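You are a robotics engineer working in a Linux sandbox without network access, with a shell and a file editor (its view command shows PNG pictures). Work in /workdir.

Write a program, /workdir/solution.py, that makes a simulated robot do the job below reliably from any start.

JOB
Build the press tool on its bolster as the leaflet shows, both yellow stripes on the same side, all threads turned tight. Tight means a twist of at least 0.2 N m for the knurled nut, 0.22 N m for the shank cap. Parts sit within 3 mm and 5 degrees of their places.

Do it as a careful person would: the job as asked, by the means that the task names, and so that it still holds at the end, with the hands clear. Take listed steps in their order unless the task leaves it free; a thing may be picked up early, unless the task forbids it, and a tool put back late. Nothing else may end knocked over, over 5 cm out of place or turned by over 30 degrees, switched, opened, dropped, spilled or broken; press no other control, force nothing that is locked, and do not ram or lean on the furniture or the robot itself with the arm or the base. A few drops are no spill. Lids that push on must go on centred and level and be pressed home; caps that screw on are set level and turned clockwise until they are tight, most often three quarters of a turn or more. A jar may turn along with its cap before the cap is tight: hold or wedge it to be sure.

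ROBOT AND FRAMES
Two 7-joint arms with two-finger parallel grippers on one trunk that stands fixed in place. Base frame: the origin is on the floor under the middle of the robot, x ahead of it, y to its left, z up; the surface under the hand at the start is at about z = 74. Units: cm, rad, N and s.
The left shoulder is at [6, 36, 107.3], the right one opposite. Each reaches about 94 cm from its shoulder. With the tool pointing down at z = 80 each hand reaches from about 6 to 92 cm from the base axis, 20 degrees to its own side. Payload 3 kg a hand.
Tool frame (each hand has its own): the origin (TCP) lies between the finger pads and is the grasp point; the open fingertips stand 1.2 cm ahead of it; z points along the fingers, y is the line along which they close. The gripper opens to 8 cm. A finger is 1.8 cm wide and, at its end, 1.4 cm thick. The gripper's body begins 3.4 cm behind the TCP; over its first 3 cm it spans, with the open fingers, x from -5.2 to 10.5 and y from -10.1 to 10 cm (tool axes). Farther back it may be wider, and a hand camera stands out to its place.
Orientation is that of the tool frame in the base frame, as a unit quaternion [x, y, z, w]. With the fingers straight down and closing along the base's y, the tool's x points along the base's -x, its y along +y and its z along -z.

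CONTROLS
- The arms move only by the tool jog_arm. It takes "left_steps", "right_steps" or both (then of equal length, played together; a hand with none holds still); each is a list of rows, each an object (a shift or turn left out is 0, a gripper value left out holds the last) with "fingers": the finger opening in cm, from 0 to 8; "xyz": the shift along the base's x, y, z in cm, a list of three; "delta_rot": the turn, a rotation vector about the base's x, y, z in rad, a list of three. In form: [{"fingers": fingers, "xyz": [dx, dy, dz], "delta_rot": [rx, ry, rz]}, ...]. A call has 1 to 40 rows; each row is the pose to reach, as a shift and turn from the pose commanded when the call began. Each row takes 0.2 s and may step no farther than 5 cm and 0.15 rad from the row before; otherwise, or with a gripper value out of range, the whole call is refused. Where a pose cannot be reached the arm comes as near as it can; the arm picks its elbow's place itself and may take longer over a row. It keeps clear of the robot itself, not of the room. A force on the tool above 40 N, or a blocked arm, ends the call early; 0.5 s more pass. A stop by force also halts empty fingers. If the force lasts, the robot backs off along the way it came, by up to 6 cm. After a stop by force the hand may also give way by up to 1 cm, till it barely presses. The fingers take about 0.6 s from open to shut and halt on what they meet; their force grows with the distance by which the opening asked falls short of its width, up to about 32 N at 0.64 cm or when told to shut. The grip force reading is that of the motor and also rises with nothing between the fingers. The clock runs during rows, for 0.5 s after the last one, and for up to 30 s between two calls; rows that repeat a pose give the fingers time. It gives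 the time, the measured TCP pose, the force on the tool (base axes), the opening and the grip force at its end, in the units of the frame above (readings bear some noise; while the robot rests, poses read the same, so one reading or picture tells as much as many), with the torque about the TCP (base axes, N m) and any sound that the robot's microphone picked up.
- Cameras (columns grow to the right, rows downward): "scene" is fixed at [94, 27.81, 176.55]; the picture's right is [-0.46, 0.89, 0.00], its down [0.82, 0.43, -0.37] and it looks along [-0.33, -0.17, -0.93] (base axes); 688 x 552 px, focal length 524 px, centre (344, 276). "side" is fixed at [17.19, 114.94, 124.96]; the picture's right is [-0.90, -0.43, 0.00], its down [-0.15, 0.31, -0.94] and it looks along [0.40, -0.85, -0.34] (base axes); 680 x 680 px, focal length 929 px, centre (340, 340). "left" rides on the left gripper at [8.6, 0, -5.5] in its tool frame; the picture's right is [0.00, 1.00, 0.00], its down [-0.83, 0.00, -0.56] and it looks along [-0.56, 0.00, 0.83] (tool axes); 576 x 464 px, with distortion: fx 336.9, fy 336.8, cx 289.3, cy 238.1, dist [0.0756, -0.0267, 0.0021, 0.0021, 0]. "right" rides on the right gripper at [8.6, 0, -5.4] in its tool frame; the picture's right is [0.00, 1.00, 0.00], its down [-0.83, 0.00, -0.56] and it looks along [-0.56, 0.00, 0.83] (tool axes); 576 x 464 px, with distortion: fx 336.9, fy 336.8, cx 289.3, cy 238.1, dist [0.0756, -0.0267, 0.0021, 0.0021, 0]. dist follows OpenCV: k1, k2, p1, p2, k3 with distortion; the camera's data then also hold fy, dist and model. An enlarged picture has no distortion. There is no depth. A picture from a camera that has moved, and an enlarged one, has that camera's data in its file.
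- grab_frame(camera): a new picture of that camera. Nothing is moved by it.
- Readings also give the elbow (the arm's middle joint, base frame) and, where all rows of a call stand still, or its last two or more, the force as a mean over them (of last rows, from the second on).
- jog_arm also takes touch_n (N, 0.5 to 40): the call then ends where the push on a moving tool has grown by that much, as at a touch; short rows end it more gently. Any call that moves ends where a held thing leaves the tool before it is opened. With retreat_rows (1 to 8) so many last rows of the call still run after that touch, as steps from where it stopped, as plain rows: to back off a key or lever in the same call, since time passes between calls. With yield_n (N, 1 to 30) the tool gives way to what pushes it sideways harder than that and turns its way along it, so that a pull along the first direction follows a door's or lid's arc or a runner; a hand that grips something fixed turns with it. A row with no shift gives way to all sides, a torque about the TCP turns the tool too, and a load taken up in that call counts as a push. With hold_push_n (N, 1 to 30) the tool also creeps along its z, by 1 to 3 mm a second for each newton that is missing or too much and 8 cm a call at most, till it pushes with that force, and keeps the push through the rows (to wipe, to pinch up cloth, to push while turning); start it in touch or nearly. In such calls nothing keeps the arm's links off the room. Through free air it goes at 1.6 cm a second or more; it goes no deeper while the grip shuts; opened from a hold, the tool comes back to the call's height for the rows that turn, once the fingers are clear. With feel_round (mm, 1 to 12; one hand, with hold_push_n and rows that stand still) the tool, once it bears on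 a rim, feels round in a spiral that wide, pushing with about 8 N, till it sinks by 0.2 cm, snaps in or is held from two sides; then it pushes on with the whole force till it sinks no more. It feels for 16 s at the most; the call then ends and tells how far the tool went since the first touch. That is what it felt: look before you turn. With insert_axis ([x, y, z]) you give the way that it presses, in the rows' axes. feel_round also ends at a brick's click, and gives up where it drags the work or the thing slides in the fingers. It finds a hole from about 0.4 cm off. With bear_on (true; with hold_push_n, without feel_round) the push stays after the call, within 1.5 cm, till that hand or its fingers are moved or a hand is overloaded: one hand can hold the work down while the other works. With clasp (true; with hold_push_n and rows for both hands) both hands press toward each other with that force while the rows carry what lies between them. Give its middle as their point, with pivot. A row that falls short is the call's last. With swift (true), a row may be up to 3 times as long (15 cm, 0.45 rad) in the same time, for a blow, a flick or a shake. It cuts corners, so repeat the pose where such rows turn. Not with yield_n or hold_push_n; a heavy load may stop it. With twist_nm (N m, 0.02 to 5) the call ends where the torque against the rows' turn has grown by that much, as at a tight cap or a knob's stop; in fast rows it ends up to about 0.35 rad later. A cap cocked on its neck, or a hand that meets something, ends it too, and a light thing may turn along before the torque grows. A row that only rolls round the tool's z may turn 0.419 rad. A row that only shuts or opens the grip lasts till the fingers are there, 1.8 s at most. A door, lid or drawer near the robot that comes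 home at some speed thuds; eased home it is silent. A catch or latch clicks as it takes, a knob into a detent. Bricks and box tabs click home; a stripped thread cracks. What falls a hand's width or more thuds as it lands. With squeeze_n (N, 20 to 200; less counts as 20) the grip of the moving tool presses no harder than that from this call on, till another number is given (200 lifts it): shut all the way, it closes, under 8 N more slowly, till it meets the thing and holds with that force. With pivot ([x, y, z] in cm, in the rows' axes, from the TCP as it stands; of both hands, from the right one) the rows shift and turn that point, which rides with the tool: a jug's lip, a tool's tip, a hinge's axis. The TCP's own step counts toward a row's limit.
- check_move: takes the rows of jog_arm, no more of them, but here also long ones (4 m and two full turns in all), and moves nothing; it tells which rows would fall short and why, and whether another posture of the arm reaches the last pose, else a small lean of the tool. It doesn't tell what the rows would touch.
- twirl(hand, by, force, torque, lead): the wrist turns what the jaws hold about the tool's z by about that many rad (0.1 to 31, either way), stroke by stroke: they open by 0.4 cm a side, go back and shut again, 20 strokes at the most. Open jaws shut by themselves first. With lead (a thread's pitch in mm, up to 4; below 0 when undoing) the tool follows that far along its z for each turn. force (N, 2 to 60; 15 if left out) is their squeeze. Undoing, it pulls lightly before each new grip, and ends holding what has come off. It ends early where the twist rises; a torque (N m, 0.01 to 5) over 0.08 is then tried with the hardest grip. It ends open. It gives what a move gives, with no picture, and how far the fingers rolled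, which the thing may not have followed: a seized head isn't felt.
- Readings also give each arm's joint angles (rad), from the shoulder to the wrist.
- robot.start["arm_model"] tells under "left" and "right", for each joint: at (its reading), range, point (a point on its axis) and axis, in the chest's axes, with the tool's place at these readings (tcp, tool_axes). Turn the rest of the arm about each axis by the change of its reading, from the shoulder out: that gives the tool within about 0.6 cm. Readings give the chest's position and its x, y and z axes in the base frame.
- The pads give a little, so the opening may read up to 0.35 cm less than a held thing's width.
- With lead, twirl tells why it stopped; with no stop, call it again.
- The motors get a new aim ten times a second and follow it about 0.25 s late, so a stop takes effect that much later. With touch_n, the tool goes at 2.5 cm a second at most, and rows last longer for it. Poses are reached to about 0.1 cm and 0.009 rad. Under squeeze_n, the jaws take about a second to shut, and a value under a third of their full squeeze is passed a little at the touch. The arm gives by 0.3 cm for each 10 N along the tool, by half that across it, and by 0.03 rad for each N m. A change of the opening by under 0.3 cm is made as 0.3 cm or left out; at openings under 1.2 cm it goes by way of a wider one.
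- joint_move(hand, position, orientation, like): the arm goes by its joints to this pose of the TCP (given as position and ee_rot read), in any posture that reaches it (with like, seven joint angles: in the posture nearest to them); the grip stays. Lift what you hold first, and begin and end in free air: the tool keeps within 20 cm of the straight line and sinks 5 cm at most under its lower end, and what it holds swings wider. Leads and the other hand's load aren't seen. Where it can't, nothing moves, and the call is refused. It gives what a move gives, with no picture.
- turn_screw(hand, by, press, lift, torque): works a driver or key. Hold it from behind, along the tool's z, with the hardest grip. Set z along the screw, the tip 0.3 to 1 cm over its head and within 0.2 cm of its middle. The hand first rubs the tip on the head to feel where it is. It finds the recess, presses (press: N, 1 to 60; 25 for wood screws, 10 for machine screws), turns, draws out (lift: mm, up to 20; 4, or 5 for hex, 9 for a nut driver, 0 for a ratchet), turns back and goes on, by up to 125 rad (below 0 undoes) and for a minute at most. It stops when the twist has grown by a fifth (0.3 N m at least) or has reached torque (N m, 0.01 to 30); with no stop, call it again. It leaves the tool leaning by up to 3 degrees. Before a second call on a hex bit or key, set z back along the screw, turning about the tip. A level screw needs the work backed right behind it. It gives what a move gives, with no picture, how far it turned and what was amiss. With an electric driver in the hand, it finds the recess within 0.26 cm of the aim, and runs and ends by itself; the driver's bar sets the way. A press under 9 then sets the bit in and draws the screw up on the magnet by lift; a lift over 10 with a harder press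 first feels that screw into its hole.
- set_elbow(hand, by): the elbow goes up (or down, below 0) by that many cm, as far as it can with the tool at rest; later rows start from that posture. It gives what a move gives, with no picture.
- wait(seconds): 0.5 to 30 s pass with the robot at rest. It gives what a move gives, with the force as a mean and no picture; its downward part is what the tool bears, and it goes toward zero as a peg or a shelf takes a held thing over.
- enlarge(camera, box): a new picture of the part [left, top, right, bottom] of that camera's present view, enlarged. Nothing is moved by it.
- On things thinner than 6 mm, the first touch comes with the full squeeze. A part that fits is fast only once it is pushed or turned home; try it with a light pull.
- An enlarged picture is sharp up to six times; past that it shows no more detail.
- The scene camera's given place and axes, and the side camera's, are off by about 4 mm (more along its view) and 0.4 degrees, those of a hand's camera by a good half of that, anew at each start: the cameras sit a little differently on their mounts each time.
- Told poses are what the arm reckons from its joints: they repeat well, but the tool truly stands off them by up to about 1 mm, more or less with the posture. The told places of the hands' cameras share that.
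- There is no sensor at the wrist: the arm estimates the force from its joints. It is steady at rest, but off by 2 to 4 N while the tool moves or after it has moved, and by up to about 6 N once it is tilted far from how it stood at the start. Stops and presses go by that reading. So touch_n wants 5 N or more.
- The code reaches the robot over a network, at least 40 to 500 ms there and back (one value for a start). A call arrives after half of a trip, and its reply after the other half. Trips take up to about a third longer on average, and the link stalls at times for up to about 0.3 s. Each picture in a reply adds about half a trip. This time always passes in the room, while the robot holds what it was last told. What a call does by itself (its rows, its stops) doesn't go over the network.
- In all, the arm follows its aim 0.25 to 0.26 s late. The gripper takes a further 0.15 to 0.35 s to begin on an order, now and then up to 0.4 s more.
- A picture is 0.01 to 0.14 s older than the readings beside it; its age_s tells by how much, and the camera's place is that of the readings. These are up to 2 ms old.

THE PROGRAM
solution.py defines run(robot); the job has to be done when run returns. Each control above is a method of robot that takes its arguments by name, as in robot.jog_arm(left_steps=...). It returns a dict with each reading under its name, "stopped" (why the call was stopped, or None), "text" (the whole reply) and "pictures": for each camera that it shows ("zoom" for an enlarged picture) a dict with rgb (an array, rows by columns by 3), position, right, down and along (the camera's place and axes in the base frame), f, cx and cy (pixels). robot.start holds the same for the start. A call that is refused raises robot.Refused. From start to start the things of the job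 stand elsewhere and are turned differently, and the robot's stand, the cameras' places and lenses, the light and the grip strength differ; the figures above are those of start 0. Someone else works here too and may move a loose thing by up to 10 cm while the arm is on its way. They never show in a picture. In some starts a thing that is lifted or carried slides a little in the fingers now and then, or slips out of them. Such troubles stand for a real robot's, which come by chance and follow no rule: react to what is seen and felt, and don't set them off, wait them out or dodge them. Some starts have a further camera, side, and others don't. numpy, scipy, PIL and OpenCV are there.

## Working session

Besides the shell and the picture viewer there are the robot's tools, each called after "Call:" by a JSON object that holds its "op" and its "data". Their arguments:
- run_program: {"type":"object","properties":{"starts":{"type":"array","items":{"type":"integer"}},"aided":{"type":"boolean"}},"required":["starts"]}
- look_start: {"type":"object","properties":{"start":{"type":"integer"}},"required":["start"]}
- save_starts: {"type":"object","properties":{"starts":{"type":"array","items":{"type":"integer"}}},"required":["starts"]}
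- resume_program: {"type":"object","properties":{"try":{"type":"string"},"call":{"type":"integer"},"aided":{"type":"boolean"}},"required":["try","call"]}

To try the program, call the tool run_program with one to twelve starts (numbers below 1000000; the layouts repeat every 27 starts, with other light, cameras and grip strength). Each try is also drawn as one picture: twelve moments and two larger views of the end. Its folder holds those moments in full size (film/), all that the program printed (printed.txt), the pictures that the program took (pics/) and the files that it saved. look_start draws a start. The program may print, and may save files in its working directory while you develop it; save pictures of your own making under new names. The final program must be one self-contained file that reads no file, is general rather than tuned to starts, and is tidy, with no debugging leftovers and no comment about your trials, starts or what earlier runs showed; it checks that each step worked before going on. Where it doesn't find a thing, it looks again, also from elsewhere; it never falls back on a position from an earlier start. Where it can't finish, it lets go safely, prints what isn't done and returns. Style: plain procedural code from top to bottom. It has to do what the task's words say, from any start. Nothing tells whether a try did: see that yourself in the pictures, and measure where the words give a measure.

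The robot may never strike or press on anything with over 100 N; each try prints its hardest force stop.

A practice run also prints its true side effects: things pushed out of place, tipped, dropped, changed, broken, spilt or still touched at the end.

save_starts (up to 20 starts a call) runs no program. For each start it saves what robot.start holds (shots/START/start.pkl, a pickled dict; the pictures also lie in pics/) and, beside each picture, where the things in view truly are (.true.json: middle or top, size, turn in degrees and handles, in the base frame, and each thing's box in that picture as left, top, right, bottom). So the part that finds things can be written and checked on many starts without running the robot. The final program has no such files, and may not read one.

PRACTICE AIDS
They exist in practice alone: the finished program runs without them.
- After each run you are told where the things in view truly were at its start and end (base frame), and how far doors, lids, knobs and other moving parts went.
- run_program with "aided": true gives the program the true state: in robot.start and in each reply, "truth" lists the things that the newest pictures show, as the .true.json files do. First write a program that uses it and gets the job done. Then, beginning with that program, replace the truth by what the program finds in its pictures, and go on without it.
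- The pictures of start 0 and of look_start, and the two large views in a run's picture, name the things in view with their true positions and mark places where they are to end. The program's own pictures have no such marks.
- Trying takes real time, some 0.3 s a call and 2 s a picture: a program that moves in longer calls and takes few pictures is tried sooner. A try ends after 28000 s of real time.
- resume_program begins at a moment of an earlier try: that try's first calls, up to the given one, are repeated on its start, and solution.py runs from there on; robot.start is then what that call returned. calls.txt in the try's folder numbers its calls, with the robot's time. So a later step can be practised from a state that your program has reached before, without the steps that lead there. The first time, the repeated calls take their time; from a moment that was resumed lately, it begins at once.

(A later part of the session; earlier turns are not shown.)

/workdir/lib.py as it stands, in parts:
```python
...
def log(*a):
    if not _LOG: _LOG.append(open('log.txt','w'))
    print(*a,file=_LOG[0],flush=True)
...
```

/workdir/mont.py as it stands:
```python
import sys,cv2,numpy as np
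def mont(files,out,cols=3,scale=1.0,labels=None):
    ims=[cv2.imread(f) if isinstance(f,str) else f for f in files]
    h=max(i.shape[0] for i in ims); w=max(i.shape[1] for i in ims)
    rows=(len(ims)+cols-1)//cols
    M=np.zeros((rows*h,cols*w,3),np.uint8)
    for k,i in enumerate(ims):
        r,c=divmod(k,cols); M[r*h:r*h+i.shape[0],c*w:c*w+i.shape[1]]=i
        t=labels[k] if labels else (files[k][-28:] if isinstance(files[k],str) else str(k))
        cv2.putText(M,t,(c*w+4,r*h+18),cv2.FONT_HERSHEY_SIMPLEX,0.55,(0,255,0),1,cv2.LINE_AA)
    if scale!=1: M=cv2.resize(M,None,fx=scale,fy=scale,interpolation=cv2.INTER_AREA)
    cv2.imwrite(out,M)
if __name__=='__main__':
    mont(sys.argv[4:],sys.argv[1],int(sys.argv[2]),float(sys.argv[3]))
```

Call:
{"op": "run_program", "data": {"starts": [4,17,0,8,11,3], "aided": true}}

```text
start 4: the program ran to its end; ended at 1233 s after 798 calls; force stops 1, the hardest at 52 N; side effects: none; picture: runs/028_start4/film.png
truly, at the start (base frame, cm): die set bolster middle [69.7, -3.6, 77.5], turned 166.0 degrees; guide pillar middle [78.6, 26.7, 80.5], turned -95.0 degrees; dowel pin middle [77.8, 18.0, 77.1], turned -95.0 degrees; strip guide middle [81.8, 43.6, 74.4], turned 166.0 degrees; urethane spring middle [77.4, -23.6, 76.5], turned 124.0 degrees; guide pillar middle [78.2, 22.3, 80.5], turned -95.0 degrees; dowel pin middle [77.5, 14.4, 77.1], turned -95.0 degrees; strip guide middle [53.5, 27.0, 74.4], turned 118.0 degrees; urethane spring middle [50.7, -6.1, 76.5], turned 160.0 degrees; die plate middle [59.2, 17.5, 74.7], turned 54.0 degrees; stripper plate middle [69.9, -16.2, 74.5], turned -167.0 degrees; punch plate middle [56.0, -29.7, 75.4], turned 31.0 degrees; small die button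 middle [54.9, 7.7, 74.7], turned 71.0 degrees; thin punch middle [77.2, 10.8, 78.7], turned -95.0 degrees; large die button middle [50.7, 13.4, 74.7], turned -89.0 degrees; thick punch middle [76.8, 6.8, 78.7], turned -95.0 degrees
truly, at the end (base frame, cm): die set bolster middle [69.6, -3.7, 77.5], turned 166.0 degrees; guide pillar middle [63.0, -2.1, 80.5], turned -113.0 degrees; dowel pin middle [72.6, -2.8, 77.1], turned -132.0 degrees; strip guide middle [72.2, -4.4, 78.2], turned 166.0 degrees; urethane spring middle [63.0, -2.1, 80.3], turned 151.0 degrees; guide pillar middle [76.3, -5.3, 80.5], turned -85.0 degrees; dowel pin middle [67.4, -1.5, 77.1], turned 97.0 degrees; strip guide middle [67.0, -3.0, 78.2], turned 166.0 degrees; urethane spring middle [76.3, -5.3, 80.3], turned 146.0 degrees; die plate middle [69.6, -3.7, 77.1], turned 166.0 degrees; stripper plate middle [69.7, -3.7, 79.1], turned 166.0 degrees; punch plate middle [69.7, -3.7, 84.2], turned 167.0 degrees; small die button middle [69.9, -2.5, 77.1], turned 133.0 degrees; thin punch middle [69.9, -2.6, 82.7], turned -133.0 degrees; large die button middle [69.4, -4.6, 77.1], turned -34.0 degrees; thick punch middle [69.5, -4.6, 82.7], turned -103.0 degrees
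Trouble at the small button: the small button is not where it was
The press tool is built.

start 17: the program ran to its end; ended at 436 s after 393 calls; force stops 0; side effects: none; picture: runs/028_start17/film.png
truly, at the start (base frame, cm): die set bolster middle [68.9, 4.8, 77.5], turned 127.0 degrees; guide pillar middle [81.3, 41.1, 80.5], turned -86.0 degrees; dowel pin middle [81.9, 32.3, 77.1], turned -86.0 degrees; strip guide middle [51.0, 18.9, 74.4], turned 43.0 degrees; urethane spring middle [76.4, -35.4, 76.5], turned 147.0 degrees; guide pillar middle [81.6, 36.6, 80.5], turned -86.0 degrees; dowel pin middle [82.1, 28.7, 77.1], turned -86.0 degrees; strip guide middle [70.4, 32.0, 74.4], turned 162.0 degrees; urethane spring middle [69.8, -38.3, 76.5], turned -77.0 degrees; die plate middle [69.3, 41.4, 74.7], turned 86.0 degrees; stripper plate middle [48.4, -5.5, 74.5], turned -80.0 degrees; punch plate middle [51.9, -26.3, 75.4], turned 103.0 degrees; small die button middle [57.1, -0.5, 74.7], turned -56.0 degrees; thin punch middle [82.3, 25.1, 78.7], turned -86.0 degrees; large die button middle [51.6, 29.7, 74.7], turned -158.0 degrees; thick punch middle [82.6, 21.1, 78.7], turned -86.0 degrees
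truly, at the end (base frame, cm): die set bolster middle [68.9, 4.8, 77.5], turned 127.0 degrees; guide pillar middle [81.3, 41.1, 80.5], turned -86.0 degrees; dowel pin middle [68.5, 7.9, 77.1], turned -123.0 degrees; strip guide middle [51.0, 18.9, 74.4], turned 43.0 degrees; urethane spring middle [76.4, -35.4, 76.5], turned 147.0 degrees; guide pillar middle [81.6, 36.6, 80.5], turned -86.0 degrees; dowel pin middle [71.8, 3.6, 77.1], turned -163.0 degrees; strip guide middle [70.4, 32.0, 74.4], turned 162.0 degrees; urethane spring middle [69.8, -38.3, 76.5], turned -77.0 degrees; die plate middle [68.9, 4.7, 77.1], turned 128.0 degrees; stripper plate middle [48.4, -5.5, 74.5], turned -80.0 degrees; punch plate middle [51.9, -26.3, 75.4], turned 103.0 degrees; small die button middle [57.1, -0.5, 74.7], turned -56.0 degrees; thin punch middle [82.3, 25.1, 78.7], turned -86.0 degrees; large die button middle [68.2, 4.2, 78.1], turned -162.0 degrees; thick punch middle [82.6, 21.1, 78.7], turned -86.0 degrees
Trouble at the large button: the large button is not seen on the bolster
Trouble at the large button: no large button is to be seen
Trouble at the large button: no large button is to be seen
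Trouble at the large button: no large button is to be seen
Trouble at the large button: no large button is to be seen
Not built in: large button, small button, guide, guide, stripper, nut, nut, pillar, pillar, spring, spring, punch plate, thick punch, thin punch, cap

start 0: the program ran to its end; ended at 315 s after 295 calls; force stops 0; side effects: none; picture: runs/028_start0/film.png
truly, at the start (base frame, cm): die set bolster middle [70.3, 4.3, 77.5], turned -100.0 degrees; guide pillar middle [84.1, 39.9, 80.5], turned -105.0 degrees; dowel pin middle [81.8, 31.4, 77.1], turned -105.0 degrees; strip guide middle [59.2, 17.1, 74.4], turned -11.0 degrees; urethane spring middle [65.8, -33.4, 76.5], turned -115.0 degrees; guide pillar middle [82.9, 35.6, 80.5], turned -105.0 degrees; dowel pin middle [80.9, 27.9, 77.1], turned -105.0 degrees; strip guide middle [92.1, 34.4, 74.4], turned 4.0 degrees; urethane spring middle [65.3, -25.6, 76.5], turned -47.0 degrees; die plate middle [65.8, 29.1, 74.7], turned 111.0 degrees; stripper plate middle [63.8, -13.6, 74.5], turned 100.0 degrees; punch plate middle [80.2, -15.3, 75.4], turned 32.0 degrees; small die button middle [69.5, 42.0, 74.7], turned -115.0 degrees; thin punch middle [80.0, 24.4, 78.7], turned -105.0 degrees; large die button middle [56.1, 9.2, 74.7], turned -163.0 degrees; thick punch middle [79.0, 20.6, 78.7], turned -105.0 degrees
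truly, at the end (base frame, cm): die set bolster middle [70.3, 4.3, 77.5], turned -100.0 degrees; guide pillar middle [84.1, 39.9, 80.5], turned -105.0 degrees; dowel pin middle [68.2, 2.0, 77.5], turned 17.0 degrees; strip guide middle [59.2, 17.1, 74.4], turned -11.0 degrees; urethane spring middle [65.8, -33.4, 76.5], turned -115.0 degrees; guide pillar middle [82.9, 35.6, 80.5], turned -105.0 degrees; dowel pin middle [69.2, 7.3, 77.1], turned -150.0 degrees; strip guide middle [92.1, 34.4, 74.4], turned 4.0 degrees; urethane spring middle [65.3, -25.6, 76.5], turned -47.0 degrees; die plate middle [65.8, 29.1, 74.7], turned 111.0 degrees; stripper plate middle [63.8, -13.6, 74.5], turned 100.0 degrees; punch plate middle [80.2, -15.3, 75.4], turned 32.0 degrees; small die button middle [69.5, 42.0, 74.7], turned -115.0 degrees; thin punch middle [80.0, 24.4, 78.7], turned -105.0 degrees; large die button middle [56.1, 9.2, 74.7], turned -163.0 degrees; thick punch middle [79.0, 20.6, 78.7], turned -105.0 degrees
Trouble at the dowel: the dowel stays 0.3 cm over its place
Trouble at the dowel: the dowel is not where it was
Trouble at the dowel: the dowel is not where it was
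Trouble at the dowel: the dowel is not where it was
Trouble at the dowel: the dowel is not where it was
Not built in: dowel, die plate, large button, small button, guide, guide, stripper, nut, nut, pillar, pillar, spring, spring, punch plate, thick punch, thin punch, cap

start 8: the program ran to its end; ended at 1346 s after 888 calls; force stops 0; side effects: none; picture: runs/028_start8/film.png
truly, at the start (base frame, cm): die set bolster middle [71.2, -3.3, 77.5], turned -60.0 degrees; guide pillar middle [79.8, 32.7, 80.5], turned -97.0 degrees; dowel pin middle [78.7, 23.9, 77.1], turned -97.0 degrees; strip guide middle [91.8, 25.6, 74.4], turned 133.0 degrees; urethane spring middle [48.7, -15.6, 76.5], turned 75.0 degrees; guide pillar middle [79.3, 28.2, 80.5], turned -97.0 degrees; dowel pin middle [78.3, 20.4, 77.1], turned -97.0 degrees; strip guide middle [57.6, 22.2, 74.4], turned -50.0 degrees; urethane spring middle [63.3, -18.6, 76.5], turned -165.0 degrees; die plate middle [67.4, 15.9, 74.7], turned -82.0 degrees; stripper plate middle [68.2, -49.2, 74.5], turned 171.0 degrees; punch plate middle [78.7, -35.8, 75.4], turned -91.0 degrees; small die button middle [84.0, 2.5, 74.7], turned 85.0 degrees; thin punch middle [77.9, 16.8, 78.7], turned -97.0 degrees; large die button middle [52.9, 27.6, 74.7], turned -90.0 degrees; thick punch middle [77.4, 12.8, 78.7], turned -97.0 degrees
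truly, at the end (base frame, cm): die set bolster middle [71.3, -3.3, 77.5], turned -60.0 degrees; guide pillar middle [67.9, 2.6, 80.5], turned -119.0 degrees; dowel pin middle [68.6, -1.7, 77.1], turned -170.0 degrees; strip guide middle [72.7, -5.6, 78.2], turned -60.0 degrees; urethane spring middle [68.0, 2.6, 80.3], turned 86.0 degrees; guide pillar middle [74.7, -9.1, 80.5], turned -129.0 degrees; dowel pin middle [71.3, -6.4, 77.1], turned 51.0 degrees; strip guide middle [70.0, -0.9, 78.2], turned -59.0 degrees; urethane spring middle [74.8, -9.1, 80.3], turned -155.0 degrees; die plate middle [71.3, -3.3, 77.1], turned -60.0 degrees; stripper plate middle [71.3, -3.3, 79.1], turned -60.0 degrees; punch plate middle [79.1, -35.9, 75.4], turned -90.0 degrees; small die button middle [70.3, -3.9, 77.1], turned 56.0 degrees; thin punch middle [77.9, 16.8, 78.7], turned -97.0 degrees; large die button middle [72.1, -2.8, 77.1], turned -89.0 degrees; thick punch middle [77.4, 12.8, 78.7], turned -97.0 degrees
Trouble at the large button: the large button is not seen on the bolster
Trouble at the punch plate: the bolster is not where it was
Trouble at the punch plate: the bolster is not where it was
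Trouble at the punch plate: the bolster is not where it was
Trouble at the punch plate: the bolster is not where it was
Trouble at the punch plate: the bolster is not where it was
Not built in: punch plate, thick punch, thin punch, cap

start 11: the program ran to its end; ended at 1563 s after 868 calls; force stops 0; side effects: none; picture: runs/028_start11/film.png
truly, at the start (base frame, cm): die set bolster middle [74.6, -9.7, 77.5], turned -117.0 degrees; guide pillar middle [80.0, 25.8, 80.5], turned -86.0 degrees; dowel pin middle [80.6, 17.0, 77.1], turned -86.0 degrees; strip guide middle [76.3, 32.6, 74.4], turned -27.0 degrees; urethane spring middle [56.4, -5.9, 76.5], turned -63.0 degrees; guide pillar middle [80.3, 21.3, 80.5], turned -86.0 degrees; dowel pin middle [80.9, 13.4, 77.1], turned -86.0 degrees; strip guide middle [57.6, 8.8, 74.4], turned 64.0 degrees; urethane spring middle [60.3, -19.2, 76.5], turned -121.0 degrees; die plate middle [65.4, 26.4, 74.7], turned -142.0 degrees; stripper plate middle [87.5, -6.8, 74.5], turned -83.0 degrees; punch plate middle [88.8, -30.2, 75.4], turned 1.0 degrees; small die button middle [65.1, 15.8, 74.7], turned 160.0 degrees; thin punch middle [81.1, 9.8, 78.7], turned -86.0 degrees; large die button middle [64.2, 43.0, 74.7], turned 15.0 degrees; thick punch middle [81.4, 5.8, 78.7], turned -86.0 degrees
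truly, at the end (base frame, cm): die set bolster middle [74.5, -9.8, 77.5], turned -117.0 degrees; guide pillar middle [71.5, -15.9, 80.5], turned -64.0 degrees; dowel pin middle [71.9, -11.4, 77.1], turned -155.0 degrees; strip guide middle [73.3, -12.1, 78.2], turned -117.0 degrees; urethane spring middle [71.5, -15.9, 80.3], turned -80.0 degrees; guide pillar middle [77.6, -3.7, 80.5], turned -66.0 degrees; dowel pin middle [74.3, -6.6, 77.1], turned -68.0 degrees; strip guide middle [75.8, -7.4, 78.2], turned -117.0 degrees; urethane spring middle [77.6, -3.7, 80.3], turned -107.0 degrees; die plate middle [74.5, -9.8, 77.1], turned -117.0 degrees; stripper plate middle [74.5, -9.8, 79.1], turned -117.0 degrees; punch plate middle [74.5, -9.8, 84.2], turned -116.0 degrees; small die button middle [73.5, -9.2, 77.1], turned 132.0 degrees; thin punch middle [73.4, -9.3, 82.7], turned -46.0 degrees; large die button middle [75.3, -10.2, 77.1], turned -32.0 degrees; thick punch middle [75.3, -10.2, 82.7], turned -77.0 degrees
Trouble at the thick punch: stopped in row 6 (left hand): the held thing left the tool; the commanded pose is now the measured one
Trouble at the thick punch: the thick punch is not seen on the bolster
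Trouble at the cap: stopped in row 7 (right hand): the held thing left the tool; the commanded pose is now the measured one
The press tool is built.

start 3: the program ran to its end; ended at 552 s after 394 calls; force stops 0; side effects: none; picture: runs/028_start3/film.png
truly, at the start (base frame, cm): die set bolster middle [77.5, -4.9, 77.5], turned 3.0 degrees; guide pillar middle [83.5, 24.0, 80.5], turned -94.0 degrees; dowel pin middle [82.9, 15.2, 77.1], turned -94.0 degrees; strip guide middle [71.9, 5.7, 74.4], turned 69.0 degrees; urethane spring middle [63.2, -27.1, 76.5], turned 61.0 degrees; guide pillar middle [83.2, 19.5, 80.5], turned -94.0 degrees; dowel pin middle [82.6, 11.6, 77.1], turned -94.0 degrees; strip guide middle [63.2, -1.6, 74.4], turned -134.0 degrees; urethane spring middle [56.2, -36.4, 76.5], turned 17.0 degrees; die plate middle [58.2, 27.5, 74.7], turned 157.0 degrees; stripper plate middle [72.2, -16.4, 74.5], turned 173.0 degrees; punch plate middle [88.0, -40.9, 75.4], turned 29.0 degrees; small die button middle [63.1, 12.0, 74.7], turned 112.0 degrees; thin punch middle [82.3, 8.0, 78.7], turned -94.0 degrees; large die button middle [83.4, 40.0, 74.7], turned 29.0 degrees; thick punch middle [82.1, 4.0, 78.7], turned -94.0 degrees
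truly, at the end (base frame, cm): die set bolster middle [77.5, -4.9, 77.5], turned 3.0 degrees; guide pillar middle [83.5, 24.0, 80.5], turned -94.0 degrees; dowel pin middle [80.3, -6.3, 77.1], turned 174.0 degrees; strip guide middle [71.9, 5.7, 74.4], turned 69.0 degrees; urethane spring middle [63.2, -27.1, 76.5], turned 61.0 degrees; guide pillar middle [83.2, 19.5, 80.5], turned -94.0 degrees; dowel pin middle [74.9, -6.6, 77.1], turned -98.0 degrees; strip guide middle [63.2, -1.6, 74.4], turned -134.0 degrees; urethane spring middle [56.2, -36.4, 76.5], turned 17.0 degrees; die plate middle [77.5, -4.9, 77.1], turned 3.0 degrees; stripper plate middle [72.2, -16.4, 74.5], turned 173.0 degrees; punch plate middle [88.0, -40.9, 75.4], turned 29.0 degrees; small die button middle [77.6, -6.1, 77.1], turned 38.0 degrees; thin punch middle [82.3, 8.0, 78.7], turned -94.0 degrees; large die button middle [77.5, -4.0, 77.1], turned -97.0 degrees; thick punch middle [82.1, 4.0, 78.7], turned -94.0 degrees
Trouble at the small button: the arm fell short
Trouble at the small button: the small button is not where it was
Trouble at the small button: the small button is not where it was
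Trouble at the small button: the small button is not where it was
Trouble at the small button: the small button is not where it was
Not built in: small button, guide, guide, stripper, nut, nut, pillar, pillar, spring, spring, punch plate, thick punch, thin punch, cap
```

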